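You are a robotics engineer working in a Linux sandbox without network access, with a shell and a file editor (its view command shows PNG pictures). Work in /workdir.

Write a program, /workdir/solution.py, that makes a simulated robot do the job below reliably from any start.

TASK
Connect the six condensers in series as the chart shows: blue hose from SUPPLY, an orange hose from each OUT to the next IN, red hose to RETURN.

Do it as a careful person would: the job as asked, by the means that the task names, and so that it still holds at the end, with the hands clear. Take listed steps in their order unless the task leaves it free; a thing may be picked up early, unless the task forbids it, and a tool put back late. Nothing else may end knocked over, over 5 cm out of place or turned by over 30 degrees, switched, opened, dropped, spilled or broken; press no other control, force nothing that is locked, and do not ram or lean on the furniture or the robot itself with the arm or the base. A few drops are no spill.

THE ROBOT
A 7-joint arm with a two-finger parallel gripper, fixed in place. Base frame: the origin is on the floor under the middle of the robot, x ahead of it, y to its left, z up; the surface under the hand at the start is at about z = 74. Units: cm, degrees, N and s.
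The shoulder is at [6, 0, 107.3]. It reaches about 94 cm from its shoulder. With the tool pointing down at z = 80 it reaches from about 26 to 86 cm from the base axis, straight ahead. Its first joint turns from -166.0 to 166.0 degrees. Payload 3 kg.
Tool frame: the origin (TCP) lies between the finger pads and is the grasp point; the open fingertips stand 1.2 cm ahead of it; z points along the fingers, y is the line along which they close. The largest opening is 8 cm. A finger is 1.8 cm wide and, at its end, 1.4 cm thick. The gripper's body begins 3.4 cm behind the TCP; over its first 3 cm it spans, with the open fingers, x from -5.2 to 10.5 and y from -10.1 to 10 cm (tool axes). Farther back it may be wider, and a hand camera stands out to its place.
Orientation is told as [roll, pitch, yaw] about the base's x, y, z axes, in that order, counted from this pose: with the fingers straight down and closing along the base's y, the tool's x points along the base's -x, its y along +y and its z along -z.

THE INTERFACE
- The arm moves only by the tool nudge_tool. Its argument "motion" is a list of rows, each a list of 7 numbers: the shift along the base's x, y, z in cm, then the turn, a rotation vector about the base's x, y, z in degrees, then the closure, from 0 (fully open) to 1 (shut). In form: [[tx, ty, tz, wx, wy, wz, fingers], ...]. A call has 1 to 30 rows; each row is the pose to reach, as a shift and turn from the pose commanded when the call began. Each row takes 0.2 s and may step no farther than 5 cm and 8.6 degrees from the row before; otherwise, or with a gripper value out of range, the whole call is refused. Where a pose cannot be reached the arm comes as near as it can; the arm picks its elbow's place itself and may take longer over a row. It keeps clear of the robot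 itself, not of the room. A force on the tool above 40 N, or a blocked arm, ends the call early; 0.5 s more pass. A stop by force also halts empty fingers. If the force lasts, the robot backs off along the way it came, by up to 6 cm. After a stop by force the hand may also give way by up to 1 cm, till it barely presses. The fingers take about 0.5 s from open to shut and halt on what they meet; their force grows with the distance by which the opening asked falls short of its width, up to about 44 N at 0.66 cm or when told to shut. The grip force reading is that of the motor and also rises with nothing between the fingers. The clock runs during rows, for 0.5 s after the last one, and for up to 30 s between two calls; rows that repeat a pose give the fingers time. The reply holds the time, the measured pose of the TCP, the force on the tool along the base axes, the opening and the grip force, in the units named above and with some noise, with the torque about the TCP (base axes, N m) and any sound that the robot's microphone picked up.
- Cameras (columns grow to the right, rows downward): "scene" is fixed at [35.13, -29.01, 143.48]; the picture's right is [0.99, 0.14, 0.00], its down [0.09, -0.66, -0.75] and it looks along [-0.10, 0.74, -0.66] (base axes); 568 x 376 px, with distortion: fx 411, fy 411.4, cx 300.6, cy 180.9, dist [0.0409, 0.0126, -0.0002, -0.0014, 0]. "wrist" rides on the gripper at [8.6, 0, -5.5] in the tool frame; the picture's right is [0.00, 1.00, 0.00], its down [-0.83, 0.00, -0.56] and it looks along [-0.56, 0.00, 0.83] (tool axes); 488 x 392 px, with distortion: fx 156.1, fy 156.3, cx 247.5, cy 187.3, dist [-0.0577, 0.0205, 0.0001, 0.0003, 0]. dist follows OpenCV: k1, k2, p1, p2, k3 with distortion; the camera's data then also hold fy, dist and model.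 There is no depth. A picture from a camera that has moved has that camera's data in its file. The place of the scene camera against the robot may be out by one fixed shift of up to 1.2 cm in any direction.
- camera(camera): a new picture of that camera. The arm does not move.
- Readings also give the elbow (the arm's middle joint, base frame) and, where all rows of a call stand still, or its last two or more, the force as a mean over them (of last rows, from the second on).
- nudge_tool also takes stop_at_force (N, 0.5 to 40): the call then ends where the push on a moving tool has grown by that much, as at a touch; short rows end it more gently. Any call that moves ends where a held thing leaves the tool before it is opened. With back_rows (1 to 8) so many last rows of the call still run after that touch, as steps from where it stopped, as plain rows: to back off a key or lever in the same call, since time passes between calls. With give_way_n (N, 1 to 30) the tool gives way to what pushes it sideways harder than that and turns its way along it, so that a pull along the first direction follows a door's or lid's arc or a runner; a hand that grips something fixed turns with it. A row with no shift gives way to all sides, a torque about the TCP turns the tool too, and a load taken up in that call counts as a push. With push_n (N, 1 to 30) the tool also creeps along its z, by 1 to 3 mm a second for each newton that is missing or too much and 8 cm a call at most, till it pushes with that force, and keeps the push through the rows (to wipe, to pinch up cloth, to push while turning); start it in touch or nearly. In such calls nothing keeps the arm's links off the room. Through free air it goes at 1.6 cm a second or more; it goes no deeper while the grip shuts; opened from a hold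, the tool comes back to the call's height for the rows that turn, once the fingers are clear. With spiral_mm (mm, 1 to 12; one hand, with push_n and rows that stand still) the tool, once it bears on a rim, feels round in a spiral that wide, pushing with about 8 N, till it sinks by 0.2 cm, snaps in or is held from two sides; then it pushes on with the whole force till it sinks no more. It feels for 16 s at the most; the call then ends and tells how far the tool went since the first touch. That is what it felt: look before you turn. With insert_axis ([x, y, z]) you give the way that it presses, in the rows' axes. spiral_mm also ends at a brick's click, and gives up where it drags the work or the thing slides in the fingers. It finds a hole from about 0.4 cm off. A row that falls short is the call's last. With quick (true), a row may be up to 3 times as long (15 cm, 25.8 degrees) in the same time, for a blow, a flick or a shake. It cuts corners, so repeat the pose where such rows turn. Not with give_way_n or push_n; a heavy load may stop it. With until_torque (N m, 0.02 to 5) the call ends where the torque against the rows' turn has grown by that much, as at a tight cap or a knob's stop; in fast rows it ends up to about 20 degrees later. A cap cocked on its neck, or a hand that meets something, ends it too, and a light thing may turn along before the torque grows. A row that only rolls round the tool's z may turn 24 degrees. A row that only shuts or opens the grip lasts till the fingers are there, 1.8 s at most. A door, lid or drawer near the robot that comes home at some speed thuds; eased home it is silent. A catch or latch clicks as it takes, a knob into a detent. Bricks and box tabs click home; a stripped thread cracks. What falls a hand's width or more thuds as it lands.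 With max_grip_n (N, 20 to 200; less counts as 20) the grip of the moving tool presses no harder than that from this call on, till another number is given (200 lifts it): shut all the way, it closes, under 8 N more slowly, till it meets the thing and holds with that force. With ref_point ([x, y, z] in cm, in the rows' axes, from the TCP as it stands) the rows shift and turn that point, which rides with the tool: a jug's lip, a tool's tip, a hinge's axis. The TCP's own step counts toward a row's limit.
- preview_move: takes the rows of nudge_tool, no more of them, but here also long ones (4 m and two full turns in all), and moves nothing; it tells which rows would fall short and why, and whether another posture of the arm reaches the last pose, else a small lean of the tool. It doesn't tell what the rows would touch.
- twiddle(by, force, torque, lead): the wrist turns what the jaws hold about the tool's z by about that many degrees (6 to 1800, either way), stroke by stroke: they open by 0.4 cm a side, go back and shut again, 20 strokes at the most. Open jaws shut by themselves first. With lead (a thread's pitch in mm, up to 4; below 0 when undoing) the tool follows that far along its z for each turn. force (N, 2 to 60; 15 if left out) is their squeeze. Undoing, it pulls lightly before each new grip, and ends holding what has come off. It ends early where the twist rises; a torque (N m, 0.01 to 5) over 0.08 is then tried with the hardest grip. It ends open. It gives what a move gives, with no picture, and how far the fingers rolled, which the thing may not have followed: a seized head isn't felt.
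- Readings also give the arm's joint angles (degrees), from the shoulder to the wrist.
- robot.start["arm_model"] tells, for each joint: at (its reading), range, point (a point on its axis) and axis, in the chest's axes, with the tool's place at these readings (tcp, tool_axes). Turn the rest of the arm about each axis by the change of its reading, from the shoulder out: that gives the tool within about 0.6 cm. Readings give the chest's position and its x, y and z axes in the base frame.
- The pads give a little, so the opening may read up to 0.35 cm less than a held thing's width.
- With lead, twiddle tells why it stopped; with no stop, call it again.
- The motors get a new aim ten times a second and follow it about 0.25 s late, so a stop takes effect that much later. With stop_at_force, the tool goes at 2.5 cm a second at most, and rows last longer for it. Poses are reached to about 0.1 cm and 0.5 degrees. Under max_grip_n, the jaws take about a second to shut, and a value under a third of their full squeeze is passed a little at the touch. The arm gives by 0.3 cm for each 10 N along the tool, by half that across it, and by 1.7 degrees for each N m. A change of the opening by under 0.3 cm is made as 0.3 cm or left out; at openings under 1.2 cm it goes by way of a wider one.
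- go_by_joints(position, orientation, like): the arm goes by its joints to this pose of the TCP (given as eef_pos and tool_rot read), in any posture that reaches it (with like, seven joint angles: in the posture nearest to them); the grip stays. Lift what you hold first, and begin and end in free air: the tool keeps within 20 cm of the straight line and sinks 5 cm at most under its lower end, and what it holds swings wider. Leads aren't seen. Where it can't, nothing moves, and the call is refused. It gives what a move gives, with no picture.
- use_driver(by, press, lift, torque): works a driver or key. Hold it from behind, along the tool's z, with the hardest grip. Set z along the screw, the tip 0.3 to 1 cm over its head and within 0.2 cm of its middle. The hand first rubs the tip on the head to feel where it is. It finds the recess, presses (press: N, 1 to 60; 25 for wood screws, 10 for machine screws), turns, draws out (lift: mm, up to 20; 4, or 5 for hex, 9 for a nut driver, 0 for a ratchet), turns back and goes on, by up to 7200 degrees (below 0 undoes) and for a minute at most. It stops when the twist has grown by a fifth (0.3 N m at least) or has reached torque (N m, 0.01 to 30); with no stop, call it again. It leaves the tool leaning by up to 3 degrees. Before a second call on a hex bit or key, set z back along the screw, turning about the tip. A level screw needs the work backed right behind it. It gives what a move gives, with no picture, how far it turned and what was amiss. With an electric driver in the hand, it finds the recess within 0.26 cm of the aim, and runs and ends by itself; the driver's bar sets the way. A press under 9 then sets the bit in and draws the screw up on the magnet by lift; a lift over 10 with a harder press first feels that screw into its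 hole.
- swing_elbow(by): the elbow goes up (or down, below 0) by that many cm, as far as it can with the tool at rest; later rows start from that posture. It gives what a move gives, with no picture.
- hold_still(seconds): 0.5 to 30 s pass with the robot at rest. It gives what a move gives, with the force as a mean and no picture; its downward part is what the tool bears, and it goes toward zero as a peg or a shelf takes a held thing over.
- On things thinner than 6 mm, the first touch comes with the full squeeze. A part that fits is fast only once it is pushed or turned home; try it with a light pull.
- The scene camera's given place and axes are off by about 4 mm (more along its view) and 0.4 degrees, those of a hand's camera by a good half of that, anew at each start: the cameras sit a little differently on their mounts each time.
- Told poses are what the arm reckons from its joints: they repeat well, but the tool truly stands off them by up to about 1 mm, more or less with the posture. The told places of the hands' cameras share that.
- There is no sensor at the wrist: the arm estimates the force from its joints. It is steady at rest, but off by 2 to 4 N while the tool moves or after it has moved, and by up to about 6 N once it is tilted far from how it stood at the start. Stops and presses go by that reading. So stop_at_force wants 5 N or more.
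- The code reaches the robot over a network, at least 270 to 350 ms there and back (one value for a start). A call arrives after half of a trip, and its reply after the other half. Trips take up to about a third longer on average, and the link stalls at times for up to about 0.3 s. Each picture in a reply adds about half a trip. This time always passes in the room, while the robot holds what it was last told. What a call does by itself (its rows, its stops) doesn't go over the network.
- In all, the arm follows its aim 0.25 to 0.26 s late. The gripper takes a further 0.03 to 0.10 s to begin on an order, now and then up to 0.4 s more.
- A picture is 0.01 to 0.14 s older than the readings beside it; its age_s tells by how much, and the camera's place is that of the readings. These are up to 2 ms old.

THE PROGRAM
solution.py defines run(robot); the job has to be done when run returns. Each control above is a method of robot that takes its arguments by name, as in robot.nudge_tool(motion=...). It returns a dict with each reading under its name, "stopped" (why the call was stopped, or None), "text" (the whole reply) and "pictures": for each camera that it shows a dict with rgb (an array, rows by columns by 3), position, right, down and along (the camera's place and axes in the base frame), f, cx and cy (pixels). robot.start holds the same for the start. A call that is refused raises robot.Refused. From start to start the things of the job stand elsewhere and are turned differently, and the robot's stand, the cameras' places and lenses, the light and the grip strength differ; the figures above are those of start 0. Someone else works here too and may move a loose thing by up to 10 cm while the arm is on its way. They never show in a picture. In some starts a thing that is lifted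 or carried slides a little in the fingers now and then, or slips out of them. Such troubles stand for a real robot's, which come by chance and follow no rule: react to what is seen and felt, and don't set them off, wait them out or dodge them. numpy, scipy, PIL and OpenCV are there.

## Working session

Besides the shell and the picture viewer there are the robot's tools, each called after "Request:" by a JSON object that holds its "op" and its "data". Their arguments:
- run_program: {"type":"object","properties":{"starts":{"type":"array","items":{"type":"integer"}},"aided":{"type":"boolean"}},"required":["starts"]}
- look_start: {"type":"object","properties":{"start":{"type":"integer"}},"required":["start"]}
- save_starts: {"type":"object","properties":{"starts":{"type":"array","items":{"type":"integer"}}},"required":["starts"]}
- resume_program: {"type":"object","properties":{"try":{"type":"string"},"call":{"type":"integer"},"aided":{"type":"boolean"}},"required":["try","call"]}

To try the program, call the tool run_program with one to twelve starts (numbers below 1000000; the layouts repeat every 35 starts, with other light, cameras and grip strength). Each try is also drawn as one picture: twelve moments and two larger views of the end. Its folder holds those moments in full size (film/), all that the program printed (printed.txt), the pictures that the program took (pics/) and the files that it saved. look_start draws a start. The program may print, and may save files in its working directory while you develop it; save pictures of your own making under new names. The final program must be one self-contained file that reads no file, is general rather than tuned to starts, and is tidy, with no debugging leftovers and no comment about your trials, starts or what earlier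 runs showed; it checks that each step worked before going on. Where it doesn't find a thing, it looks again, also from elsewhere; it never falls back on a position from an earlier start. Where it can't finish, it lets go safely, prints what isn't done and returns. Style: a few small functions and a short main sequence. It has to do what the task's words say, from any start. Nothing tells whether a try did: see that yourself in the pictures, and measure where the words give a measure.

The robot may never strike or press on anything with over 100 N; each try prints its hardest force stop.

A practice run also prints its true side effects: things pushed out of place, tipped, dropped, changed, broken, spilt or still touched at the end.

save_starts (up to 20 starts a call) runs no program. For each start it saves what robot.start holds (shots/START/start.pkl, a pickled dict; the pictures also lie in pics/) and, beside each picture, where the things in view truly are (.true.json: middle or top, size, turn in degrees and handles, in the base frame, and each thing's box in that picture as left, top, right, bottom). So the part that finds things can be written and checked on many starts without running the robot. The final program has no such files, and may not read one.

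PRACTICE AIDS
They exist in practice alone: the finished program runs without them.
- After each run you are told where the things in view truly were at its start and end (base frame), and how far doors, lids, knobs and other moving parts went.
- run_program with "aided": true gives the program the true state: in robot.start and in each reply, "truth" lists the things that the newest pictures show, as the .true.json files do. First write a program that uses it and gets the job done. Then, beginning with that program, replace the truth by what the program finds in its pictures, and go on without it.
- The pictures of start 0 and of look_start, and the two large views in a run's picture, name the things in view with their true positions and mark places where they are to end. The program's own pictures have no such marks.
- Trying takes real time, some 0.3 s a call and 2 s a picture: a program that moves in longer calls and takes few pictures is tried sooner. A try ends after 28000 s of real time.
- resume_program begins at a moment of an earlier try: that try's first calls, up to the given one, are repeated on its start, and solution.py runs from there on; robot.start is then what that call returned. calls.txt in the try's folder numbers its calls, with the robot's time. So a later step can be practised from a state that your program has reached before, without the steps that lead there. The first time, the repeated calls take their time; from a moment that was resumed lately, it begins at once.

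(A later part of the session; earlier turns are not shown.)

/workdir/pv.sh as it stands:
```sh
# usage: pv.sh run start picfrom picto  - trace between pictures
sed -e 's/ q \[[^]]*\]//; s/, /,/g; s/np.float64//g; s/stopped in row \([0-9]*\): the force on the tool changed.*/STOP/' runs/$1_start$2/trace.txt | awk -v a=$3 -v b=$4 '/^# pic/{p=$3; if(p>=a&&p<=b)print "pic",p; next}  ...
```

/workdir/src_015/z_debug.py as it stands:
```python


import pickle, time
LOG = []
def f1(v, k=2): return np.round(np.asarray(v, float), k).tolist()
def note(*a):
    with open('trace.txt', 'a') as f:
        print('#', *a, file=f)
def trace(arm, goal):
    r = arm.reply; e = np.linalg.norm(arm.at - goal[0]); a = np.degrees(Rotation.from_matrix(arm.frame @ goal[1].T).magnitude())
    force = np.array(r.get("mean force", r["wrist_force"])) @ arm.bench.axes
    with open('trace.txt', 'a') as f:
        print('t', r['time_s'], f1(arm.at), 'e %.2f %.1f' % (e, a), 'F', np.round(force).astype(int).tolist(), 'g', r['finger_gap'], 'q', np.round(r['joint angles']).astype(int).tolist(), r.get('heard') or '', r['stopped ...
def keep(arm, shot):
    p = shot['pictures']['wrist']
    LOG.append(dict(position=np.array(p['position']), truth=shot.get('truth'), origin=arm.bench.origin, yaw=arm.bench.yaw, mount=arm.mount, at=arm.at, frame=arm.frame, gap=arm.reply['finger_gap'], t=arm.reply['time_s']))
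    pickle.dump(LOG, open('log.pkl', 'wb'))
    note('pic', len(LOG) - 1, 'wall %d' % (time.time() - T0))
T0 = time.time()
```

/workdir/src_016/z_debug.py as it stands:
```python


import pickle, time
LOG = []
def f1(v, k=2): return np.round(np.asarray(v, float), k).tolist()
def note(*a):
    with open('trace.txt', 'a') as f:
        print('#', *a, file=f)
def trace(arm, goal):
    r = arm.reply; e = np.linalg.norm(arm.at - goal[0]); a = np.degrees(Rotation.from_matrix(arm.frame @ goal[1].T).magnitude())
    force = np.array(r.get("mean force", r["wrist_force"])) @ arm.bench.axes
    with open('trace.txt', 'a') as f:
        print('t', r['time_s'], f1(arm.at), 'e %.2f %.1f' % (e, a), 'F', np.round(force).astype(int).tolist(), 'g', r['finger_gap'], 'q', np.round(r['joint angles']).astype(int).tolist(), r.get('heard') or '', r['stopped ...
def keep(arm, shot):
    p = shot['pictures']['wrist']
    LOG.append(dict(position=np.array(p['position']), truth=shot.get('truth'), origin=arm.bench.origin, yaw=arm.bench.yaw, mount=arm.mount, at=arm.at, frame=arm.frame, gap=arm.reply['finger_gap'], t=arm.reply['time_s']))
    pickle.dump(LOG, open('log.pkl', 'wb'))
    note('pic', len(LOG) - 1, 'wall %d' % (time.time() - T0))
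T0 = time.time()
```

Request:
{"op": "run_program", "data": {"starts": [0,1,4,8,9,10,11,12,13,18,20,22], "aided": true}}

```text
start 0: the program ran to its end; ended at 987 s after 497 calls; force stops 0; side effects: none; picture: runs/018_start0/film.png
truly, at the start (base frame, cm): blue hose middle [23.0, 48.5, 74.4]; hose coupling middle [15.0, 46.8, 74.6], turned -29.0 degrees; hose coupling middle [18.8, 44.6, 74.6], turned -29.0 degrees; orange hose middle [10.7, 61.5, 74.4]; hose coupling middle [2.4, 63.6, 74.6], turned -52.0 degrees; hose coupling middle [5.2, 60.1, 74.6], turned -51.0 degrees; orange hose middle [15.9, 55.0, 75.7]; hose coupling middle [9.1, 53.0, 74.7], turned -38.0 degrees; hose coupling middle [12.4, 50.3, 74.7], turned -42.0 degrees; orange hose middle [34.9, 26.7, 74.4]; hose coupling middle [30.3, 19.1, 74.6], turned -18.0 degrees; hose coupling middle [32.2, 18.0, 74.6], turned -29.0 degrees; orange hose middle [29.6, 45.9, 78.6]; hose coupling middle [24.3, 41.1, 74.7], turned -33.0 degrees; hose coupling middle [28.1, 38.8, 74.6], turned -33.0 degrees; orange hose middle [48.7, 16.4, 74.4]
truly, at the end (base frame, cm): blue hose middle [21.3, 60.9, 85.2]; hose coupling middle [19.6, 61.7, 79.9], turned -48.0 degrees; orange hose middle [13.1, 52.0, 74.4]; hose coupling middle [4.7, 52.7, 74.6], turned -43.0 degrees; hose coupling middle [7.7, 50.1, 74.7], turned -44.0 degrees; orange hose middle [23.7, 56.3, 85.8]; hose coupling middle [21.8, 59.5, 79.9], turned -61.0 degrees; hose coupling middle [24.7, 56.9, 80.0], turned -50.0 degrees; orange hose middle [34.9, 26.7, 74.4]; hose coupling middle [30.3, 19.1, 74.6], turned -18.0 degrees; hose coupling middle [32.2, 18.0, 74.6], turned -29.0 degrees; orange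 hose middle [29.4, 33.9, 77.1]; hose coupling middle [23.0, 28.7, 74.8], turned -41.0 degrees; hose coupling middle [27.4, 26.2, 74.8], turned -39.0 degrees; orange hose middle [48.7, 16.4, 74.4]; hose coupling middle [39.6, 14.9, 74.6], turned -67.0 degrees
cap

start 1: the program ran to its end; ended at 902 s after 446 calls; force stops 0; side effects: none; picture: runs/018_start1/film.png
truly, at the start (base frame, cm): blue hose middle [31.6, 49.1, 74.7]; hose coupling middle [25.7, 47.2, 74.6], turned -67.0 degrees; hose coupling middle [27.3, 43.2, 74.6], turned -68.0 degrees; orange hose middle [10.7, 60.4, 74.4]; hose coupling middle [2.9, 55.6, 74.6], turned -45.0 degrees; hose coupling middle [6.0, 52.5, 74.6], turned -45.0 degrees; orange hose middle [21.4, 47.5, 74.4]; hose coupling middle [14.6, 41.3, 74.6], turned -36.0 degrees; hose coupling middle [18.2, 38.7, 74.6], turned -37.0 degrees; orange hose middle [52.5, 28.5, 76.0]; hose coupling middle [49.1, 29.1, 74.6], turned -60.0 degrees; orange hose middle [36.5, 43.4, 74.6]; hose coupling middle [31.3, 40.7, 74.6], turned -40.0 degrees; hose coupling middle [34.8, 38.0, 74.6], turned -38.0 degrees; orange hose middle [54.1, 21.3, 74.6]; red hose middle [48.5, 35.0, 77.9]
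truly, at the end (base frame, cm): blue hose middle [28.1, 63.0, 86.0]; hose coupling middle [31.0, 59.5, 79.9], turned -49.0 degrees; orange hose middle [10.7, 60.4, 74.4]; hose coupling middle [2.9, 55.6, 74.7], turned -45.0 degrees; hose coupling middle [6.0, 52.5, 74.6], turned -45.0 degrees; orange hose middle [39.2, 51.2, 88.8]; hose coupling middle [38.1, 52.1, 79.8], turned -58.0 degrees; hose coupling middle [40.8, 49.4, 79.8], turned -54.0 degrees; orange hose middle [17.4, 58.7, 76.1]; hose coupling middle [19.8, 60.2, 75.2], turned -140.0 degrees; hose coupling middle [20.3, 56.5, 75.2], turned -26.0 degrees; orange hose middle [34.7, 55.5, 85.1]; hose coupling middle [33.3, 57.1, 79.9], turned -52.0 degrees; hose coupling middle [35.9, 54.5, 79.9], turned -60.0 degrees; orange hose middle [54.2, 21.2, 74.5]; hose coupling middle [45.5, 18.3, 74.7], turned -57.0 degrees
cap

start 4: the program ran to its end; ended at 886 s after 418 calls; force stops 0; side effects: bank hose orange3 a is still touched; picture: runs/018_start4/film.png
truly, at the start (base frame, cm): blue hose middle [58.3, 14.6, 74.4]; hose coupling middle [49.1, 15.5, 74.6], turned -81.0 degrees; hose coupling middle [49.8, 11.2, 74.6], turned -82.0 degrees; orange hose middle [69.4, 21.9, 76.7]; hose coupling middle [66.6, 30.2, 74.6], turned -127.0 degrees; hose coupling middle [64.1, 27.0, 74.7], turned -128.0 degrees; orange hose middle [59.2, 25.6, 74.4]; hose coupling middle [50.6, 29.9, 74.6], turned -89.0 degrees; hose coupling middle [50.7, 25.5, 74.6], turned -89.0 degrees; orange hose middle [68.6, -15.5, 74.7]; hose coupling middle [64.6, -10.3, 74.6], turned -106.0 degrees; hose coupling middle [63.4, -14.6, 74.6], turned -106.0 degrees; orange hose middle [68.5, 6.7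, 76.4]; hose coupling middle [61.6, 8.3, 74.6], turned -84.0 degrees; hose coupling middle [62.0, 3.8, 74.7], turned -84.0 degrees; orange hose middle [64.1, -27.3, 74.4]
truly, at the end (base frame, cm): blue hose middle [74.6, 22.8, 88.8]; hose coupling middle [74.2, 25.1, 79.8], turned -79.0 degrees; hose coupling middle [74.3, 20.4, 79.8], turned -82.0 degrees; orange hose middle [55.6, -13.4, 75.7]; hose coupling middle [53.5, -4.7, 75.2], turned -23.0 degrees; hose coupling middle [56.2, -5.7, 75.0], turned -14.0 degrees; orange hose middle [59.2, 25.5, 74.4]; hose coupling middle [50.7, 29.8, 74.7], turned -90.0 degrees; hose coupling middle [50.7, 25.5, 74.7], turned -89.0 degrees; orange hose middle [58.9, 1.5, 75.4]; hose coupling middle [53.2, 4.9, 74.6], turned -85.0 degrees; hose coupling middle [54.0, -1.5, 74.7], turned -67.0 degrees; orange hose middle [66.2, 2.0, 76.5]; red hose middle [55.6, -3.2, 74.4]; hose coupling middle [48.5, 3.1, 74.7], turned -117.0 degrees; hose coupling middle [46.4, -2.4, 74.7], turned -111.0 degrees
cap

start 8: the program ran to its end; ended at 982 s after 446 calls; force stops 1, the hardest at 40 N; side effects: none; picture: runs/018_start8/film.png
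truly, at the start (base frame, cm): blue hose middle [68.5, 23.7, 74.4]; hose coupling middle [59.5, 25.5, 74.6], turned -87.0 degrees; hose coupling middle [59.7, 21.1, 74.6], turned -87.0 degrees; orange hose middle [64.4, 37.1, 74.4]; hose coupling middle [57.6, 42.0, 74.6], turned -127.0 degrees; hose coupling middle [54.9, 38.5, 74.6], turned -127.0 degrees; orange hose middle [72.7, 31.1, 75.8]; hose coupling middle [69.3, 33.5, 74.6], turned -102.0 degrees; hose coupling middle [68.3, 29.3, 74.6], turned -102.0 degrees; orange hose middle [71.8, -2.7, 74.4]; hose coupling middle [65.7, 1.0, 74.6], turned -102.0 degrees; hose coupling middle [64.8, -3.2, 74.6], turned -103.0 degrees; orange hose middle [71.1, 13.3, 76.5]; hose coupling middle [62.8, 16.5, 74.6], turned -94.0 degrees; hose coupling middle [62.5, 12.1, 74.6], turned -94.0 degrees; orange hose middle [72.2, -14.4, 74.7]
truly, at the end (base frame, cm): blue hose middle [79.8, 32.9, 88.8]; hose coupling middle [79.3, 30.6, 79.8], turned -97.0 degrees; orange hose middle [64.4, 37.1, 74.4]; hose coupling middle [57.6, 42.0, 74.7], turned -127.0 degrees; hose coupling middle [54.9, 38.5, 74.7], turned -126.0 degrees; orange hose middle [61.1, 23.1, 75.8]; hose coupling middle [57.4, 24.9, 74.7], turned -88.0 degrees; hose coupling middle [56.9, 20.6, 74.7], turned -91.0 degrees; orange hose middle [71.8, -2.7, 74.4]; hose coupling middle [65.7, 1.0, 74.6], turned -102.0 degrees; hose coupling middle [64.8, -3.2, 74.6], turned -103.0 degrees; orange hose middle [71.1, 13.3, 76.5]; hose coupling middle [62.8, 16.5, 74.6], turned -94.0 degrees; hose coupling middle [62.5, 12.1, 74.6], turned -94.0 degrees; orange hose middle [72.2, -14.4, 74.7]; hose coupling middle [67.2, -10.7, 74.6], turned -88.0 degrees
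cap

start 9: the program ran to its end; ended at 968 s after 470 calls; force stops 1, the hardest at 40 N; side effects: none; picture: runs/018_start9/film.png
truly, at the start (base frame, cm): blue hose middle [32.1, 56.4, 74.4]; hose coupling middle [23.8, 52.4, 74.6], turned -50.0 degrees; hose coupling middle [26.6, 49.0, 74.6], turned -50.0 degrees; orange hose middle [18.6, 69.0, 74.4]; hose coupling middle [10.2, 65.2, 74.6], turned -52.0 degrees; hose coupling middle [12.9, 61.7, 74.6], turned -52.0 degrees; orange hose middle [29.9, 64.5, 74.4]; hose coupling middle [27.3, 65.4, 74.7], turned -82.0 degrees; hose coupling middle [27.9, 61.0, 74.6], turned -81.0 degrees; orange hose middle [52.0, 39.4, 74.4]; hose coupling middle [43.9, 35.6, 74.6], turned -53.0 degrees; hose coupling middle [46.5, 32.1, 74.6], turned -53.0 degrees; orange hose middle [41.2, 56.8, 78.0]; hose coupling middle [38.0, 50.6, 74.7], turned -19.0 degrees; hose coupling middle [42.0, 49.1, 74.6], turned -21.0 degrees; orange hose middle [62.2, 32.1, 74.4]
truly, at the end (base frame, cm): blue hose middle [34.0, 72.1, 88.6]; hose coupling middle [30.7, 72.8, 79.9], turned -55.0 degrees; hose coupling middle [34.2, 69.7, 79.9], turned -53.0 degrees; orange hose middle [18.6, 69.0, 74.4]; hose coupling middle [10.2, 65.2, 74.6], turned -52.0 degrees; hose coupling middle [12.9, 61.7, 74.6], turned -52.0 degrees; orange hose middle [25.7, 52.5, 75.4]; hose coupling middle [26.3, 48.5, 74.7], turned 153.0 degrees; hose coupling middle [23.7, 54.7, 74.7], turned 98.0 degrees; orange hose middle [52.0, 39.4, 74.4]; hose coupling middle [43.9, 35.6, 74.6], turned -53.0 degrees; hose coupling middle [46.5, 32.1, 74.6], turned -53.0 degrees; orange hose middle [35.9, 53.9, 76.0]; hose coupling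 middle [32.0, 47.8, 74.8], turned 29.0 degrees; hose coupling middle [33.3, 46.0, 74.7], turned -162.0 degrees; orange hose middle [62.2, 32.1, 74.4]
cap

start 10: the program ran to its end; ended at 919 s after 425 calls; force stops 5, the hardest at 41 N; side effects: bank is still touched; picture: runs/018_start10/film.png
truly, at the start (base frame, cm): blue hose middle [32.7, 60.0, 76.8]; hose coupling middle [24.0, 59.1, 74.6], turned -66.0 degrees; hose coupling middle [25.8, 55.0, 74.6], turned -66.0 degrees; orange hose middle [8.7, 76.1, 74.4]; hose coupling middle [1.8, 70.0, 74.6], turned -35.0 degrees; hose coupling middle [5.4, 67.5, 74.6], turned -35.0 degrees; orange hose middle [24.4, 72.0, 79.3]; hose coupling middle [19.4, 69.6, 74.6], turned -42.0 degrees; hose coupling middle [22.7, 66.7, 74.6], turned -42.0 degrees; orange hose middle [47.9, 38.8, 76.0]; hose coupling middle [47.8, 42.0, 74.7], turned -160.0 degrees; hose coupling middle [44.3, 41.0, 74.8], turned -161.0 degrees; orange hose middle [28.1, 54.7, 74.4]; hose coupling middle [19.0, 53.1, 74.6], turned -66.0 degrees; hose coupling middle [20.8, 49.1, 74.6], turned -67.0 degrees; orange hose middle [51.5, 32.7, 74.4]
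truly, at the end (base frame, cm): blue hose middle [25.8, 74.1, 88.1]; hose coupling middle [25.5, 77.4, 79.9], turned -50.0 degrees; hose coupling middle [28.8, 74.0, 79.9], turned -35.0 degrees; orange hose middle [8.3, 76.1, 74.4]; hose coupling middle [1.8, 70.0, 74.7], turned -34.0 degrees; hose coupling middle [3.5, 68.4, 74.6], turned -45.0 degrees; orange hose middle [-1.1, 69.1, 77.6]; hose coupling middle [0.9, 62.3, 74.8], turned 4.0 degrees; hose coupling middle [5.6, 67.0, 74.8], turned 5.0 degrees; orange hose middle [34.2, 70.2, 83.0]; hose coupling middle [33.7, 69.0, 79.8], turned 109.0 degrees; hose coupling middle [31.6, 72.3, 80.7], turned 127.0 degrees; hose coupling middle [19.1, 53.1, 74.6], turned -66.0 degrees; hose coupling middle [20.8, 49.1, 74.7], turned -67.0 degrees; orange hose middle [51.5, 32.7, 74.4]; red hose middle [43.0, 47.2, 74.4]
cap

start 11: the program ran to its end; ended at 955 s after 462 calls; force stops 1, the hardest at 40 N; side effects: none; picture: runs/018_start11/film.png
truly, at the start (base frame, cm): blue hose middle [31.9, 54.4, 74.4]; hose coupling middle [23.5, 50.5, 74.6], turned -51.0 degrees; hose coupling middle [26.3, 47.1, 74.6], turned -51.0 degrees; orange hose middle [18.7, 64.7, 74.4]; hose coupling middle [10.1, 62.8, 74.6], turned -73.0 degrees; hose coupling middle [11.4, 58.6, 74.6], turned -73.0 degrees; orange hose middle [28.1, 64.4, 75.2]; hose coupling middle [23.2, 61.7, 74.6], turned -22.0 degrees; hose coupling middle [27.2, 59.9, 74.6], turned -24.0 degrees; orange hose middle [55.2, 42.7, 77.9]; hose coupling middle [47.7, 41.9, 74.6], turned -53.0 degrees; hose coupling middle [50.4, 38.4, 74.7], turned -53.0 degrees; orange hose middle [43.0, 52.6, 75.4]; hose coupling middle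 [38.5, 52.4, 74.6], turned -56.0 degrees; hose coupling middle [41.0, 48.8, 74.6], turned -53.0 degrees; orange hose middle [59.1, 35.0, 74.4]
truly, at the end (base frame, cm): blue hose middle [31.8, 71.5, 88.8]; hose coupling middle [29.9, 72.9, 79.8], turned -56.0 degrees; hose coupling middle [33.3, 69.7, 79.8], turned -46.0 degrees; orange hose middle [18.7, 64.7, 74.4]; hose coupling middle [10.1, 62.8, 74.7], turned -73.0 degrees; hose coupling middle [11.4, 58.6, 74.7], turned -73.0 degrees; hose coupling middle [15.8, 52.7, 74.7], turned -22.0 degrees; orange hose middle [55.2, 42.7, 77.9]; hose coupling middle [47.7, 41.9, 74.6], turned -53.0 degrees; hose coupling middle [50.4, 38.4, 74.7], turned -53.0 degrees; orange hose middle [59.1, 35.0, 74.4]; hose coupling middle [52.0, 33.1, 74.6], turned -65.0 degrees; hose coupling middle [53.9, 29.1, 74.6], turned -66.0 degrees; red hose middle [42.6, 42.7, 74.4]; vacuum gauge middle [3.7, 75.5, 75.6], turned -45.0 degrees; bleed screw middle [11.1, 82.9, 75.3], turned -45.0 degrees
cap

start 12: the program ran to its end; ended at 1004 s after 380 calls; force stops 0; side effects: none; picture: runs/018_start12/film.png
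truly, at the start (base frame, cm): blue hose middle [48.7, 39.9, 74.6]; hose coupling middle [44.0, 34.6, 74.6], turned -23.0 degrees; hose coupling middle [47.8, 32.8, 74.6], turned -25.0 degrees; orange hose middle [36.3, 45.0, 74.4]; hose coupling middle [27.0, 44.9, 74.6], turned -75.0 degrees; hose coupling middle [28.2, 40.5, 74.6], turned -75.0 degrees; orange hose middle [42.7, 45.3, 76.6]; hose coupling middle [34.2, 43.4, 74.6], turned -59.0 degrees; hose coupling middle [36.6, 39.5, 74.6], turned -59.0 degrees; orange hose middle [67.2, 18.9, 74.4]; hose coupling middle [59.5, 17.6, 74.6], turned -65.0 degrees; hose coupling middle [61.2, 13.7, 74.6], turned -66.0 degrees; orange hose middle [52.1, 31.6, 74.4]; hose coupling middle [43.7, 27.2, 74.6], turned -32.0 degrees; hose coupling middle [47.4, 24.9, 74.6], turned -32.0 degrees; orange hose middle [73.8, 11.5, 74.7]
truly, at the end (base frame, cm): blue hose middle [47.2, 49.3, 84.6]; hose coupling middle [46.6, 51.9, 79.9], turned -47.0 degrees; hose coupling middle [44.3, 46.7, 76.5], turned -23.0 degrees; orange hose middle [36.5, 43.1, 74.4]; hose coupling middle [28.4, 37.9, 74.7], turned -72.0 degrees; orange hose middle [46.8, 42.1, 77.2]; hose coupling middle [41.0, 35.9, 74.7], turned -34.0 degrees; hose coupling middle [45.7, 33.6, 74.8], turned -33.0 degrees; orange hose middle [67.2, 18.9, 74.4]; hose coupling middle [59.5, 17.6, 74.6], turned -65.0 degrees; hose coupling middle [61.2, 13.7, 74.6], turned -66.0 degrees; orange hose middle [51.2, 32.2, 74.4]; hose coupling middle [43.3, 27.5, 74.7], turned -30.0 degrees; hose coupling middle [45.1, 27.3, 74.6], turned -46.0 degrees; orange hose middle [73.8, 11.5, 74.7]; hose coupling middle [70.1, 11.4, 74.6], turned -68.0 degrees
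cap

start 13: the program ran to its end; ended at 954 s after 443 calls; force stops 5, the hardest at 42 N; side effects: bank hose orange4 is still touched; picture: runs/018_start13/film.png
truly, at the start (base frame, cm): blue hose middle [30.7, 57.8, 74.4]; hose coupling middle [24.1, 56.2, 74.6], turned -38.0 degrees; hose coupling middle [27.3, 53.5, 74.6], turned -39.0 degrees; orange hose middle [16.2, 65.6, 74.4]; hose coupling middle [7.6, 62.1, 74.6], turned -54.0 degrees; hose coupling middle [10.2, 58.6, 74.6], turned -54.0 degrees; orange hose middle [21.8, 55.4, 74.4]; hose coupling middle [17.5, 48.9, 74.6], turned -43.0 degrees; hose coupling middle [20.7, 45.9, 74.6], turned -42.0 degrees; orange hose middle [51.5, 32.0, 74.4]; hose coupling middle [42.3, 31.3, 74.6], turned -71.0 degrees; hose coupling middle [43.7, 27.1, 74.6], turned -72.0 degrees; orange hose middle [36.6, 51.9, 75.5]; hose coupling middle [33.9, 50.0, 74.8], turned -23.0 degrees; hose coupling middle [37.8, 48.4, 74.6], turned -21.0 degrees; orange hose middle [59.0, 33.8, 77.6]
truly, at the end (base frame, cm): blue hose middle [28.6, 69.5, 85.8]; hose coupling middle [25.2, 71.7, 79.8], turned -34.0 degrees; hose coupling middle [28.6, 68.5, 80.1], turned -26.0 degrees; orange hose middle [16.2, 65.6, 74.4]; orange hose middle [21.8, 55.4, 74.4]; orange hose middle [51.5, 32.0, 74.4]; hose coupling middle [42.3, 31.3, 74.6], turned -71.0 degrees; hose coupling middle [43.7, 27.1, 74.6], turned -72.0 degrees; orange hose middle [11.2, 71.7, 86.1]; hose coupling middle [9.9, 73.0, 83.4], turned -44.0 degrees; hose coupling middle [12.7, 70.5, 82.7], turned -65.0 degrees; orange hose middle [59.0, 33.8, 77.6]; hose coupling middle [51.2, 32.1, 74.6], turned -52.0 degrees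; hose coupling middle [53.8, 28.4, 74.7], turned -54.0 degrees; red hose middle [38.9, 40.3, 74.4]; hose coupling middle [30.5, 36.1, 74.6], turned -35.0 degrees
cap

start 18: the program ran to its end; ended at 864 s after 413 calls; force stops 0; side effects: none; picture: runs/018_start18/film.png
truly, at the start (base frame, cm): blue hose middle [40.4, 45.8, 74.4]; hose coupling middle [33.0, 41.7, 74.6], turned -32.0 degrees; hose coupling middle [36.7, 39.3, 74.6], turned -32.0 degrees; orange hose middle [33.9, 54.2, 77.1]; hose coupling middle [25.4, 56.0, 74.6], turned -80.0 degrees; hose coupling middle [26.1, 51.7, 74.7], turned -78.0 degrees; orange hose middle [28.5, 47.8, 74.4]; hose coupling middle [20.1, 44.0, 74.6], turned -52.0 degrees; hose coupling middle [22.8, 40.5, 74.6], turned -52.0 degrees; orange hose middle [59.8, 27.3, 75.0]; hose coupling middle [52.2, 23.5, 74.6], turned -48.0 degrees; hose coupling middle [55.1, 20.2, 74.6], turned -48.0 degrees; orange hose middle [47.2, 39.0, 75.2]; hose coupling middle [43.0, 37.6, 74.6], turned -54.0 degrees; hose coupling middle [45.6, 34.0, 74.6], turned -55.0 degrees; orange hose middle [60.6, 14.4, 74.4]
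truly, at the end (base frame, cm): blue hose middle [41.7, 42.6, 74.4]; hose coupling middle [38.4, 35.0, 74.6], turned 4.0 degrees; hose coupling middle [40.6, 35.9, 74.6], turned -11.0 degrees; orange hose middle [43.8, 29.5, 75.9]; hose coupling middle [36.3, 33.6, 74.8], turned -84.0 degrees; hose coupling middle [38.7, 35.6, 75.9], turned -145.0 degrees; orange hose middle [29.6, 46.4, 74.4]; hose coupling middle [20.6, 44.3, 74.7], turned -64.0 degrees; hose coupling middle [22.7, 40.4, 74.7], turned -65.0 degrees; orange hose middle [59.8, 27.3, 75.0]; hose coupling middle [52.2, 23.4, 74.7], turned -48.0 degrees; hose coupling middle [55.1, 20.2, 74.6], turned -48.0 degrees; orange hose middle [47.2, 39.0, 75.2]; hose coupling middle [43.0, 37.6, 74.6], turned -54.0 degrees; hose coupling middle [45.6, 34.0, 74.7], turned -55.0 degrees; orange hose middle [60.6, 14.4, 74.4]
cap

start 20: the program ran to its end; ended at 904 s after 443 calls; force stops 1, the hardest at 40 N; side effects: none; picture: runs/018_start20/film.png
truly, at the start (base frame, cm): blue hose middle [40.3, 38.3, 74.4]; hose coupling middle [32.8, 33.4, 74.6], turned -34.0 degrees; hose coupling middle [36.4, 30.9, 74.6], turned -34.0 degrees; orange hose middle [26.1, 56.3, 74.4]; hose coupling middle [20.8, 48.8, 74.6], turned -21.0 degrees; hose coupling middle [24.9, 47.2, 74.6], turned -21.0 degrees; orange hose middle [35.5, 46.9, 76.2]; hose coupling middle [30.7, 46.5, 74.7], turned -55.0 degrees; hose coupling middle [33.2, 42.9, 74.7], turned -55.0 degrees; orange hose middle [61.6, 21.1, 74.4]; hose coupling middle [54.9, 20.3, 74.6], turned -52.0 degrees; hose coupling middle [57.5, 16.8, 74.6], turned -53.0 degrees; orange hose middle [47.2, 30.8, 74.4]; hose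 coupling middle [39.7, 26.7, 74.6], turned -52.0 degrees; hose coupling middle [42.4, 23.2, 74.6], turned -52.0 degrees; orange hose middle [67.9, 13.0, 74.4]
truly, at the end (base frame, cm): blue hose middle [38.9, 53.0, 88.2]; hose coupling middle [39.8, 52.1, 79.9], turned -56.0 degrees; orange hose middle [29.3, 45.6, 74.4]; hose coupling middle [21.7, 39.9, 74.6], turned -38.0 degrees; hose coupling middle [27.3, 36.4, 74.7], turned -29.0 degrees; orange hose middle [48.4, 52.3, 80.9]; hose coupling middle [43.3, 51.8, 79.7], turned -36.0 degrees; hose coupling middle [48.6, 48.9, 77.3], turned -21.0 degrees; orange hose middle [41.5, 34.6, 75.0]; hose coupling middle [45.9, 29.0, 75.2], turned -174.0 degrees; hose coupling middle [38.9, 27.7, 74.7], turned 163.0 degrees; orange hose middle [42.6, 32.4, 74.4]; hose coupling middle [39.3, 25.1, 74.6], turned -16.0 degrees; hose coupling middle [41.0, 23.5, 74.7], turned -26.0 degrees; orange hose middle [68.6, 11.8, 74.4]; hose coupling middle [59.6, 8.8, 74.6], turned -38.0 degrees
cap

start 22: the program ran to its end; ended at 964 s after 448 calls; force stops 4, the hardest at 208 N; side effects: none; picture: runs/018_start22/film.png
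truly, at the start (base frame, cm): blue hose middle [55.9, 33.1, 74.4]; hose coupling middle [46.7, 34.1, 74.6], turned -82.0 degrees; hose coupling middle [47.3, 29.7, 74.6], turned -82.0 degrees; orange hose middle [53.7, 54.5, 74.4]; hose coupling middle [44.9, 57.3, 74.6], turned -94.0 degrees; hose coupling middle [44.6, 52.9, 74.6], turned -94.0 degrees; orange hose middle [64.0, 35.9, 77.4]; hose coupling middle [56.2, 37.5, 74.6], turned -91.0 degrees; hose coupling middle [56.1, 33.1, 74.6], turned -91.0 degrees; orange hose middle [57.4, 4.9, 76.0]; hose coupling middle [54.3, 7.7, 74.6], turned -106.0 degrees; hose coupling middle [53.1, 3.5, 74.6], turned -106.0 degrees; orange hose middle [62.1, 23.5, 74.4]; hose coupling middle [55.0, 25.3, 74.6], turned -93.0 degrees; hose coupling middle [54.7, 20.9, 74.6], turned -94.0 degrees; orange hose middle [63.8, 0.7, 74.8]
truly, at the end (base frame, cm): blue hose middle [71.1, 43.0, 88.7]; hose coupling middle [69.9, 45.7, 79.8], turned -108.0 degrees; hose coupling middle [70.0, 40.9, 79.8], turned -97.0 degrees; orange hose middle [53.7, 54.5, 74.4]; hose coupling middle [44.9, 57.3, 74.6], turned -94.0 degrees; hose coupling middle [44.6, 52.9, 74.6], turned -94.0 degrees; orange hose middle [56.0, 27.2, 76.2]; hose coupling middle [63.3, 31.6, 74.7], turned 128.0 degrees; hose coupling middle [61.0, 34.3, 74.8], turned 127.0 degrees; orange hose middle [53.9, 4.1, 74.8]; hose coupling middle [53.5, 9.7, 74.9], turned -99.0 degrees; hose coupling middle [47.8, 1.9, 74.9], turned -123.0 degrees; orange hose middle [62.0, 23.4, 74.4]; hose coupling middle [54.7, 25.2, 74.7], turned -94.0 degrees; hose coupling middle [54.7, 20.9, 74.7], turned -94.0 degrees; orange hose middle [58.6, -5.5, 74.8]
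cap
```

```bash
cd /workdir; python3 sm.py 018
```

```text
== 0
 L0@105 D12 D18 g25(0.76)H p0. regrip. regrip. regripS c(4.8,-4.4,-2.9|0.83) g37(0.22) c(4.8,-4.5,-2.9|0.82) g43(0.82)H.S
 L2@840 D51 g58(0.85)HH p2........S c(3.8,-4.3,-2.2|0.9) g69(0.85)HH..... regrip c(3.1,-4.3,-2.0|0.9) g80(0.81)HH. regripS
 L4@1638 D89 D95 D101 END@1929
== 1
 L0@143 D12 g19(0.77)H p0.S c(1.0,-4.5,-2.9|0.78) g27(0.82)H.S
 L2@570 D35 D41 D47 g54(0.71) g61(0.87)H p2.S!POP!thud V74:.## lost[2] g81(0.86)H p2.S c(2.7,-4.3,-1.7|0.86) g89(0.87)H.S
 L4@1635 g98(0.86)H p4.S c(3.0,-4.1,-1.2|0.82) g106(0.77)H...S
 L6@1864 END@1920
== 4
 L0@110 D12 g19(0.77)H p0. regrip g30(0.76)H p0.. regrip.. regrip g43(0.77)H p1.S c(-3.9,-4.2,-0.8|0.74) g51(0.8)H.S
 L2@1220 D58 g65(0.85)H p2. regrip. regrip. regrip. regrip g80(0.87)H END@1901
== 8
 L0@112 D12 g19(0.76)H p0.S c(4.0,-4.2,-1.9|0.73) g27(0.82)H.S
 L2@596 D35 g42(0.86)H p3..S c(-2.4,1.1,1.7|0.5) unplug!POP V66:.## lost[3] g73(0.85)!40NH p3..S unplug!POP V92:.## lost[3] g99(0.85)H p2.. regrip D111 END@1961
== 9
 L0@141 g13(0.77)H p0.S c(4.1,-4.2,-1.7|0.76) g21(0.83)H.S
 L2@418 D29 D35 g42(0.88)H p2.. regrip!slip fetch2!40N D59 D65 g72(0.87)H p3.S c(-1.3,-0.9,3.9|0.52) g80(0.4) c(-3.2,-2.5,1.2|0.52) g86(0.49)H. regrip unplug!POP V101:.## lost[3] END@1926
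== 10
 L0@112 D12 g19(0.8)H p0.S c(3.7,-4.5,-2.9|0.81) g27(0.84)H. regrip!40N. regrip. regripS!40N
 L2@766 D39 g46(0.87)H p2.S c(4.6,0.6,1.9|0.73) g54(0.37) unplug!POP V70:.## lost[2] g77(0.87)H p3!thud!slip D84 D90!40N g97(0.86)H p3.S c(-4.0,0.8,1.9|0.51)!40N END@1923
== 11
 L0@110 g13(0.79)H p0.S c(4.1,-4.2,-1.6|0.77) g21(0.83)H..S
 L2@476 D29 D35 g42(0.78)H p2!slip g50(0.8)H p2....... g61(0.88)HH p3.S unplug!POP V81:.## lost[3] g88(0.84)H p2. regrip!40N. regripS c(4.1,0.0,2.0|0.6) g98(0.66) unplug!POP END@1956
== 12
 L0@110 D12 D18 D24 D30 D36 D42 D48 D54 D60 D66 D72 D78 D84 g91(0.78)H p0. regrip. regripS END@1928
== 13
 L0@114 D12 g19(0.79)H p1. regrip!40N. regripS c(-0.7,-4.5,-2.9|0.81) g29(0.83)H.S
 L2@657 D37 g44(0.88)H p2.S unplug!POP V62:.## lost[2] D68 g75(0.69)HH p3. regrip!40N. regrip!40N g89(0.86)H p2. regripS unplug!40N!POP END@1933
== 18
 L0@111 D12 fetch5 fetch2 fetch7 D78 fetch11 END@1900
== 20
 L0@112 D12 g19(0.8)H p0.S c(4.2,-4.5,-2.8|0.8) g27(0.86)H.S
 L2@574 D35 g42(0.86)HH p2...!slip.... fetch0 D58 g65(0.88)H p2. regrip D75 g82(0.86)H p2. regrip. regrip!40N. regrip. regrip END@2010
== 22
 L0@112 D12 D18 g25(0.79)H p0. regrip........ regrip!40N. regrip!40N g40(0.8)H p0.S c(4.7,-4.4,-1.5|0.83) g48(0.8)H..S
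 L2@1079 D56 g63(0.86)!thud D69 g76(0.88)H p2. regrip. regrip.!40N regrip END@1919
```

```bash
cd /workdir; cat src/z_debug.py >/dev/null; grep -n "limit\|N\b" runs/018_start22/trace.txt | cut -c1-260 | head; sh pv.sh 018 22 25 40 | head -120
```

```text
284:t 342.2 [-0.24, -0.88, 1.4] e 0.34 0.4 F [-2, 0, 2] g 1.18 q [88, 86, -62, 86, 36, 15, 55]  stopped in row 6: the force on the tool passed its limit at 40 N (the readings are from after the stop); the commanded pose is now the measured one
305:t 369.7 [-0.28, -0.8, 1.4] e 0.28 0.4 F [-2, 0, 1] g 1.18 q [87, 86, -62, 86, 33, 14, 58]  stopped in row 6: the force on the tool passed its limit at 40 N (the readings are from after the stop); the commanded pose is now the measured one
557:t 648.4 [38.78, -15.68, -2.9] e 0.70 1.0 F [-5, 1, 2] g 0.64 q [36, 54, -40, 102, 47, 89, -3] thud stopped in row 1: the force on the tool passed its limit at 208 N (the readings are from after the stop); the commanded pose is now the measured one
750:t 872.4 [7.59, -0.98, 1.44] e 0.86 0.2 F [-1, 1, 0] g 1.85 q [89, 83, -60, 96, 61, 10, 28]  stopped in row 2: the force on the tool passed its limit at 40 N (the readings are from after the stop); the commanded pose is now the measured one
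pic 25
# close [11.57,-23.16,-4.1] [0.15,-0.99,0.04] -> [11.54,-23.16,-4.13] [0.14,-0.99,0.03] [11.54,-23.16,-3.98] 0.79
t 216.1 [11.41,-22.41,-1.48] e 0.03 0.1 F [-1,2,3] g 2.58  
t 217.5 [11.39,-22.48,-2.66] e 0.05 0.1 F [-2,1,3] g 2.58  
t 220.7 [11.44,-22.41,-3.26] e 0.51 0.8 F [-1,2,4] g 2.58  STOP
# touch -0.01
t 221.9 [11.54,-22.56,-3.16] e 0.18 0.4 F [-1,2,2] g 2.58  
t 223.1 [11.55,-22.55,-3.14] e 0.02 0.1 F [0,2,1] g 1.15  
# held [-0.25,0.0,1.13] [0.75,0.0,0.67]
pic 26
# in hand [-0.25,0.0,1.13] [0.75,0.0,0.67] -> [-0.28,-0.13,1.02] 50.47 1.03
# EV p0
t 225.6 [11.5,-22.54,4.81] e 0.07 0.1 F [-1,3,0] g 1.15  
t 229.8 [2.24,-12.91,13.41] e 0.06 0.4 F [0,0,1] g 1.15  
t 233.3 [2.11,-2.96,3.62] e 0.11 0.3 F [-2,-1,1] g 1.15  
t 235.1 [-0.22,-0.95,3.66] e 0.08 0.3 F [-1,0,0] g 1.15  
pic 27
# in hand [-0.28,-0.13,1.02] [0.77,-0.0,0.64] -> [-0.26,-0.12,1.08] 49.55 1.1
# ports [] [0.0,0.0,0.0] 0.0
t 236.7 [-0.27,-0.91,3.59] e 0.13 0.2 F [0,0,1] g 1.15  
t 238.1 [-0.37,-1.01,2.96] e 0.08 0.2 F [0,0,0] g 1.15  
t 240.9 [-0.36,-1.05,2.22] e 0.36 0.3 F [1,-1,8] g 1.15  
# poke [0.0,0.0,0.0] [-0.06,-0.05,-0.28]
t 242.8 [-0.37,-1.07,2.05] e 0.28 0.3 F [3,-1,13] g 1.15  
t 244.6 [-0.38,-1.08,1.99] e 0.06 0.0 F [-1,0,1] g 1.96  
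t 246.0 [-0.36,-1.05,1.69] e 0.61 0.5 F [0,0,-1] g 1.96  
t 247.2 [-0.35,-1.05,1.74] e 0.05 0.1 F [0,0,0] g 1.18  
# EV regrip
t 249.6 [-0.34,-1.05,1.66] e 0.62 0.5 F [3,-1,12] g 1.15  
# push 1.3 1.19
t 251.8 [-0.33,-1.02,1.4] e 0.29 0.1 F [4,0,17] g 1.15  
# push 1.85 1.45
t 253.7 [-0.36,-1.14,1.38] e 0.18 0.4 F [5,1,22] g 1.15  
# push 1.95 1.47
t 255.7 [-0.29,-0.9,1.43] e 0.15 0.2 F [4,-3,21] g 1.15  
# push 2.05 1.42
t 257.7 [-0.34,-1.1,1.39] e 0.28 0.2 F [3,2,27] g 1.15  
# push 2.15 1.46
t 259.4 [-0.32,-1.0,1.41] e 0.17 0.4 F [6,-1,29] g 1.15  
# push 2.35 1.44
t 260.6 [-0.32,-0.99,1.41] e 0.76 0.3 F [3,0,15] g 1.15  
t 262.2 [-0.35,-1.07,2.43] e 0.78 0.5 F [-1,0,1] g 1.15  
t 265.8 [2.37,-8.23,4.23] e 0.13 0.1 F [-1,0,1] g 1.15  
pic 28
t 268.4 [2.06,-9.9,3.75] e 0.06 0.3 F [0,1,0] g 1.15  
t 271.2 [-0.3,-1.0,3.62] e 0.11 0.6 F [-1,0,0] g 1.15  
pic 29
# in hand [-0.26,-0.12,1.08] [0.76,-0.0,0.65] -> [-0.45,-0.09,0.74] 49.85 2.04
# ports [] [0.0,0.0,0.0] 0.0
t 272.9 [-0.23,-0.92,3.15] e 0.05 0.2 F [0,0,1] g 1.15  
t 274.4 [-0.27,-0.8,2.65] e 0.08 0.4 F [0,-1,0] g 1.15  
t 277.2 [-0.28,-0.88,2.01] e 0.47 0.3 F [0,-4,11] g 1.15  
# poke [0.0,0.0,0.0] [-0.04,-0.01,-0.12]
t 278.8 [-0.21,-0.8,2.66] e 0.46 0.3 F [-2,-1,-1] g 1.15  
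t 280.2 [-0.3,-1.2,2.6] e 0.07 0.1 F [-2,0,0] g 1.15  
t 283.0 [-0.34,-1.21,2.11] e 0.61 0.5 F [-1,0,12] g 1.15  
# poke [0.0,-0.3,0.0] [-0.1,-0.34,-0.02]
t 284.4 [-0.19,-1.23,2.53] e 0.70 0.6 F [-2,0,0] g 1.15  
t 286.1 [-0.36,-0.53,2.68] e 0.13 0.1 F [-1,-1,1] g 1.15  
t 289.0 [-0.31,-0.57,2.12] e 0.54 0.4 F [2,-2,11] g 1.15  
# poke [0.0,0.3,0.0] [-0.07,0.3,-0.01]
t 290.4 [-0.29,-0.59,2.63] e 0.59 0.4 F [0,1,0] g 1.15  
t 292.0 [-0.25,-1.41,2.73] e 0.12 0.2 F [-1,1,0] g 1.15  
t 294.9 [-0.26,-1.4,2.1] e 0.47 0.3 F [2,0,11] g 1.15  
# poke [0.0,-0.6,0.0] [-0.02,-0.53,-0.03]
t 296.3 [-0.24,-1.39,2.69] e 0.51 0.3 F [-1,1,0] g 1.15  
t 298.2 [-0.29,-0.31,2.58] e 0.08 0.4 F [0,-1,-1] g 1.15  
t 301.1 [-0.32,-0.31,2.11] e 0.63 0.3 F [1,-2,10] g 1.15  
# poke [0.0,0.6,0.0] [-0.08,0.56,-0.02]
t 302.5 [-0.29,-0.31,2.61] e 0.60 0.3 F [-2,0,-1] g 1.15  
t 304.1 [0.11,-0.82,2.66] e 0.08 0.4 F [-2,0,0] g 1.15  
t 307.0 [0.05,-0.84,2.12] e 0.56 0.4 F [1,-1,11] g 1.15  
# poke [0.3,0.0,0.0] [0.29,0.03,-0.01]
t 308.4 [0.07,-0.86,2.62] e 0.60 0.4 F [-1,1,-1] g 1.15  
t 310.1 [-0.5,-0.87,2.62] e 0.05 0.4 F [-1,1,1] g 1.15  
t 312.9 [-0.5,-0.87,2.07] e 0.55 0.4 F [2,-1,12] g 1.15  
# poke [-0.3,0.0,0.0] [-0.26,0.0,-0.06]
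t 314.3 [-0.47,-0.86,2.65] e 0.52 0.4 F [-1,0,0] g 1.15  
t 315.9 [-0.59,-0.84,4.55] e 0.16 0.1 F [-1,0,0] g 1.15  
t 319.6 [2.45,-8.45,3.65] e 0.15 0.3 F [-2,0,0] g 1.15  
pic 30
t 322.1 [2.12,-9.75,3.39] e 0.09 0.3 F [-2,0,0] g 1.18  
t 324.9 [-0.27,-0.85,3.32] e 0.05 0.4 F [0,0,0] g 1.18  
pic 31
# in hand [-0.45,-0.09,0.74] [0.76,-0.0,0.64] -> [-0.46,-0.11,0.77] 52.05 2.04
# ports [] [0.0,0.0,0.0] 0.0
t 326.7 [-0.32,-0.9,3.12] e 0.05 0.4 F [-2,-1,0] g 1.18  
t 328.1 [-0.16,-0.91,2.6] e 0.11 0.3 F [-2,-1,1] g 1.18  
t 330.9 [-0.27,-0.93,1.84] e 0.36 0.2 F [-1,-3,8] g 1.18  
# poke [0.0,0.0,0.0] [-0.0,-0.03,-0.27]
t 332.8 [-0.27,-0.96,1.64] e 0.25 0.2 F [0,-4,14] g 1.18  
t 335.1 [-0.27,-0.96,1.67] e 0.03 0.1 F [-1,-1,2] g 1.88  
t 336.7 [-0.2,-0.86,1.59] e 0.72 0.0 F [-2,-1,1] g 1.88  
t 337.9 [-0.27,-0.88,1.69] e 0.12 0.5 F [-2,-1,2] g 1.18  
# EV regrip
t 340.3 [-0.24,-0.87,1.61] e 0.62 0.4 F [0,-2,13] g 1.18  
# push 1.3 1.24
t 342.2 [-0.24,-0.88,1.4] e 0.34 0.4 F [-2,0,2] g 1.18  stopped in row 6: the force on the tool passed its limit at 40 N
# push 1.85 1.45
t 343.9 [-0.25,-0.87,3.11] e 0.09 0.1 F [-1,0,0] g 1.18  
t 347.5 [2.33,-8.32,3.72] e 0.04 0.2 F [0,-1,1] g 1.18  
pic 32
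t 350.1 [2.07,-9.77,3.4] e 0.11 0.6 F [0,-1,0] g 1.18  
t 352.9 [-0.15,-0.93,3.25] e 0.15 0.3 F [-1,0,0] g 1.18  
pic 33
# in hand [-0.46,-0.11,0.77] [0.79,-0.0,0.61] -> [-0.45,-0.08,0.6] 52.15 2.04
# ports [] [0.0,0.0,0.0] 0.0
t 354.7 [-0.25,-0.75,3.03] e 0.04 0.4 F [-2,0,-1] g 1.18  
t 356.1 [-0.26,-0.75,2.55] e 0.06 0.3 F [-1,0,1] g 1.18  
t 358.9 [-0.27,-0.87,1.78] e 0.35 0.5 F [0,-2,9] g 1.18  
# poke [0.0,0.0,0.0] [-0.05,-0.1,-0.23]
t 360.7 [-0.27,-0.86,1.57] e 0.24 0.1 F [3,-5,15] g 1.18  
t 362.4 [-0.25,-0.87,1.51] e 0.06 0.1 F [-1,1,2] g 1.88  
t 364.0 [-0.29,-0.77,1.76] e 0.55 0.0 F [-2,1,0] g 1.88  
t 365.3 [-0.29,-0.78,1.77] e 0.01 0.5 F [-1,1,1] g 1.18  
# EV regrip
t 367.7 [-0.3,-0.82,1.67] e 0.60 0.4 F [1,-1,12] g 1.18  
# push 1.3 1.18
t 369.7 [-0.28,-0.8,1.4] e 0.28 0.4 F [-2,0,1] g 1.18  stopped in row 6: the force on the tool passed its limit at 40 N 
# push 1.85 1.45
```

```bash
cd /workdir; cat sv.py; sh pv.sh 018 0 25 33 | head -80
```

```text
from off import *
ims=[]
for a in sys.argv[2:]:
    s,i=a.split('/')
    L,bench,view=getrun(f'runs/{sys.argv[1]}_start{s}')
    im=view(int(i)).picture['rgb'][:330].copy(); cv2.putText(im,a,(3,14),0,.5,(255,255,0),1); ims.append(im[::-1,::-1] if 0 else im)
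save('v/a.png',grid(ims,3))
pic 25
# close [13.28,-18.5,-4.15] [0.49,-0.87,0.06] -> [13.21,-18.52,-4.2] [0.49,-0.87,0.05] [13.19,-18.55,-4.13] 0.76
t 222.2 [12.76,-17.87,-1.57] e 0.04 0.2 F [2,2,-1] g 2.56  
t 223.7 [12.82,-17.88,-2.75] e 0.03 0.0 F [3,1,-1] g 2.56  
t 226.6 [12.82,-17.94,-3.38] e 0.45 0.4 F [3,1,0] g 2.56  STOP
# touch 0.05
t 227.8 [12.8,-17.94,-3.24] e 0.04 0.1 F [2,1,-1] g 2.56  
t 229.0 [12.8,-17.95,-3.23] e 0.01 0.4 F [2,1,-1] g 1.14  
# held [-0.12,-0.0,1.19] [0.78,0.0,0.62]
pic 26
# in hand [-0.12,-0.0,1.19] [0.78,0.0,0.62] -> [-0.07,-0.06,1.14] 50.74 1.03
# EV p0
t 231.5 [12.9,-17.98,4.78] e 0.11 0.1 F [2,1,-1] g 1.14  
t 236.2 [2.23,-12.85,13.59] e 0.13 0.4 F [-3,-1,-1] g 1.14  
t 239.7 [2.2,-2.9,3.86] e 0.09 0.1 F [-3,-1,0] g 1.14  
t 241.5 [-0.12,-0.96,3.96] e 0.13 0.2 F [-3,1,-1] g 1.14  
pic 27
# in hand [-0.07,-0.06,1.14] [0.77,0.0,0.63] -> [-0.21,-0.11,1.06] 50.17 1.1
# ports [] [0.0,0.0,0.0] 0.0
t 243.2 [-0.3,-0.93,3.56] e 0.05 0.3 F [-3,-1,-1] g 1.14  
t 244.6 [-0.31,-0.91,2.92] e 0.12 0.4 F [-3,-1,0] g 1.14  
t 247.5 [-0.3,-0.96,2.23] e 0.41 0.3 F [-1,-2,8] g 1.16  
# poke [0.0,0.0,0.0] [-0.02,0.0,-0.29]
t 249.3 [-0.31,-0.95,2.02] e 0.24 0.2 F [1,-3,13] g 1.16  
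t 251.4 [-0.3,-0.96,2.07] e 0.05 0.0 F [-3,-1,0] g 1.96  
t 252.7 [-0.29,-0.89,1.63] e 0.68 0.6 F [-3,-1,0] g 1.96  
t 253.9 [-0.29,-0.89,1.66] e 0.03 0.0 F [-3,0,1] g 1.16  
# EV regrip
t 256.3 [-0.3,-0.9,1.55] e 0.59 0.5 F [-2,-1,14] g 1.16  
# push 1.3 1.3
t 258.6 [-0.31,-0.92,1.34] e 0.34 0.2 F [-2,0,22] g 1.16  
# push 1.85 1.51
t 260.4 [-0.34,-1.03,1.31] e 0.17 0.4 F [0,0,27] g 1.16  
# push 1.95 1.54
t 262.4 [-0.27,-0.77,1.36] e 0.13 0.2 F [0,-3,25] g 1.16  
# push 2.05 1.49
t 264.5 [-0.33,-0.96,1.31] e 0.28 0.1 F [1,0,31] g 1.16  
# push 2.15 1.54
t 266.2 [-0.29,-0.89,1.35] e 0.20 0.4 F [0,-1,34] g 1.16  
# push 2.35 1.5
t 267.4 [-0.29,-0.87,1.35] e 0.70 0.4 F [-2,1,18] g 1.16  
t 269.1 [-0.23,-1.0,2.35] e 0.81 0.8 F [-2,-1,-1] g 1.16  
t 272.7 [2.34,-8.13,4.13] e 0.08 0.3 F [-1,-2,0] g 1.16  
pic 28
t 275.3 [2.07,-9.94,3.77] e 0.04 0.3 F [-4,-1,0] g 1.16  
t 278.2 [-0.23,-0.93,3.7] e 0.06 0.3 F [-4,0,-1] g 1.16  
pic 29
# in hand [-0.21,-0.11,1.06] [0.77,0.0,0.64] -> [-0.58,-0.1,0.73] 51.12 2.04
# ports [] [0.0,0.0,0.0] 0.0
t 280.0 [-0.3,-0.92,3.03] e 0.03 0.3 F [-4,0,0] g 1.16  
t 281.4 [-0.3,-0.87,2.49] e 0.07 0.2 F [-3,-1,0] g 1.16  
t 284.2 [-0.31,-0.87,1.75] e 0.36 0.3 F [-5,1,7] g 1.16  
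# poke [0.0,0.0,0.0] [-0.04,0.07,-0.26]
t 286.1 [-0.31,-0.89,1.53] e 0.23 0.2 F [-4,0,14] g 1.16  
t 288.2 [-0.31,-0.89,1.56] e 0.03 0.1 F [-4,-1,0] g 1.96  
t 289.8 [-0.25,-0.93,1.71] e 0.60 0.7 F [-4,0,-1] g 1.96  
t 291.1 [-0.25,-0.92,1.71] e 0.01 0.1 F [-4,0,-1] g 1.16  
# EV regrip
t 293.6 [-0.31,-0.94,1.59] e 0.58 0.5 F [-2,-1,13] g 1.16  
# push 1.3 1.26
t 295.8 [-0.32,-0.94,1.32] e 0.28 0.0 F [0,-2,22] g 1.16  
# push 1.85 1.53
t 297.6 [-0.31,-1.04,1.31] e 0.20 0.2 F [-1,-1,24] g 1.16  
# push 1.95 1.54
t 299.7 [-0.31,-0.8,1.36] e 0.17 0.3 F [2,-3,25] g 1.16  
# push 2.05 1.49
t 301.7 [-0.33,-1.01,1.31] e 0.27 0.2 F [1,-1,27] g 1.16  
# push 2.15 1.54
t 303.4 [-0.32,-0.89,1.34] e 0.17 0.4 F [1,-3,30] g 1.16  
# push 2.35 1.51
t 304.6 [-0.32,-0.87,1.35] e 0.68 0.5 F [-3,-1,14] g 1.16  
t 306.2 [-0.19,-0.89,2.38] e 0.78 0.7 F [-3,-1,-1] g 1.16  
t 309.8 [2.26,-8.48,3.7] e 0.10 0.3 F [-3,-1,-1] g 1.16  
pic 30
t 312.4 [2.12,-9.85,3.32] e 0.11 0.4 F [-3,-1,-1] g 1.16  
t 315.3 [-0.27,-0.88,3.11] e 0.12 0.3 F [-4,-1,0] g 1.16  
pic 31
# in hand [-0.58,-0.1,0.73] [0.78,0.0,0.63] -> [-0.53,-0.1,0.74] 51.88 2.04
# ports [] [0.0,0.0,0.0] 0.0
t 317.1 [-0.27,-0.92,3.07] e 0.02 0.2 F [-4,-1,0] g 1.16  
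```

```bash
cd /workdir; W=170 sh pv.sh 018 22 62 64 | head -50; python3 sv.py 018 22/58 22/59 22/60 22/61 22/63 22/64
```

```text
pic 62
# choices [(14.04,False,[14.0,-7.0,-4.0]),(11.96,True,[14.0,-7.0,-4.0]),(12.97,False,[-7.0,-25.0,-4.0]),(8.08,False,[45.0,-17.0,-4.0]),(6.83,True,[45.0,-17.0,-4.0]),(6.45
# grasp 0.98 [38.51,-15.12,-3.21] [-0.32,-0.62,-0.72] [-0.02,-0.03,-1.0] 2.0 True
t 638.1 [38.76,-14.98,3.79] e 0.09 0.4 F [-2,0,3] g 1.96  
t 639.7 [38.54,-14.99,-0.23] e 0.07 0.3 F [-1,2,1] g 1.96  
pic 63
# close [38.2,-15.72,-4.08] [-0.45,-0.89,0.03] -> [38.22,-15.68,-4.09] [-0.44,-0.9,0.05] [38.23,-15.78,-4.25] 0.86
t 641.9 [38.59,-15.01,-1.37] e 0.06 0.4 F [-1,4,2] g 1.96  
t 643.3 [38.43,-15.0,-2.55] e 0.15 0.2 F [-3,4,6] g 1.99  
t 646.1 [38.59,-15.08,-3.27] e 0.46 0.2 F [0,3,3] g 1.96  STOP
# touch 0.04
t 647.4 [38.58,-15.07,-3.17] e 0.01 0.0 F [-1,3,0] g 1.96  
t 648.4 [38.78,-15.68,-2.9] e 0.70 1.0 F [-5,1,2] g 0.64 thud stopped in row 1: the force on the tool passed its limit at 208 N (the readings are from after the stop); th
t 651.4 [39.16,-16.06,-2.78] e 0.55 0.5 F [4,-3,0] g 1.85  
t 653.7 [38.8,-14.83,4.92] e 1.14 1.5 F [-3,2,1] g 1.99  
t 656.9 [55.06,-17.04,12.93] e 0.10 0.6 F [0,1,-1] g 1.29  
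t 658.1 [54.97,-16.95,13.04] e 0.07 0.2 F [0,0,-1] g 1.29  
pic 64
t 660.5 [43.02,-13.99,12.97] e 0.04 0.2 F [-2,1,1] g 1.29  
```

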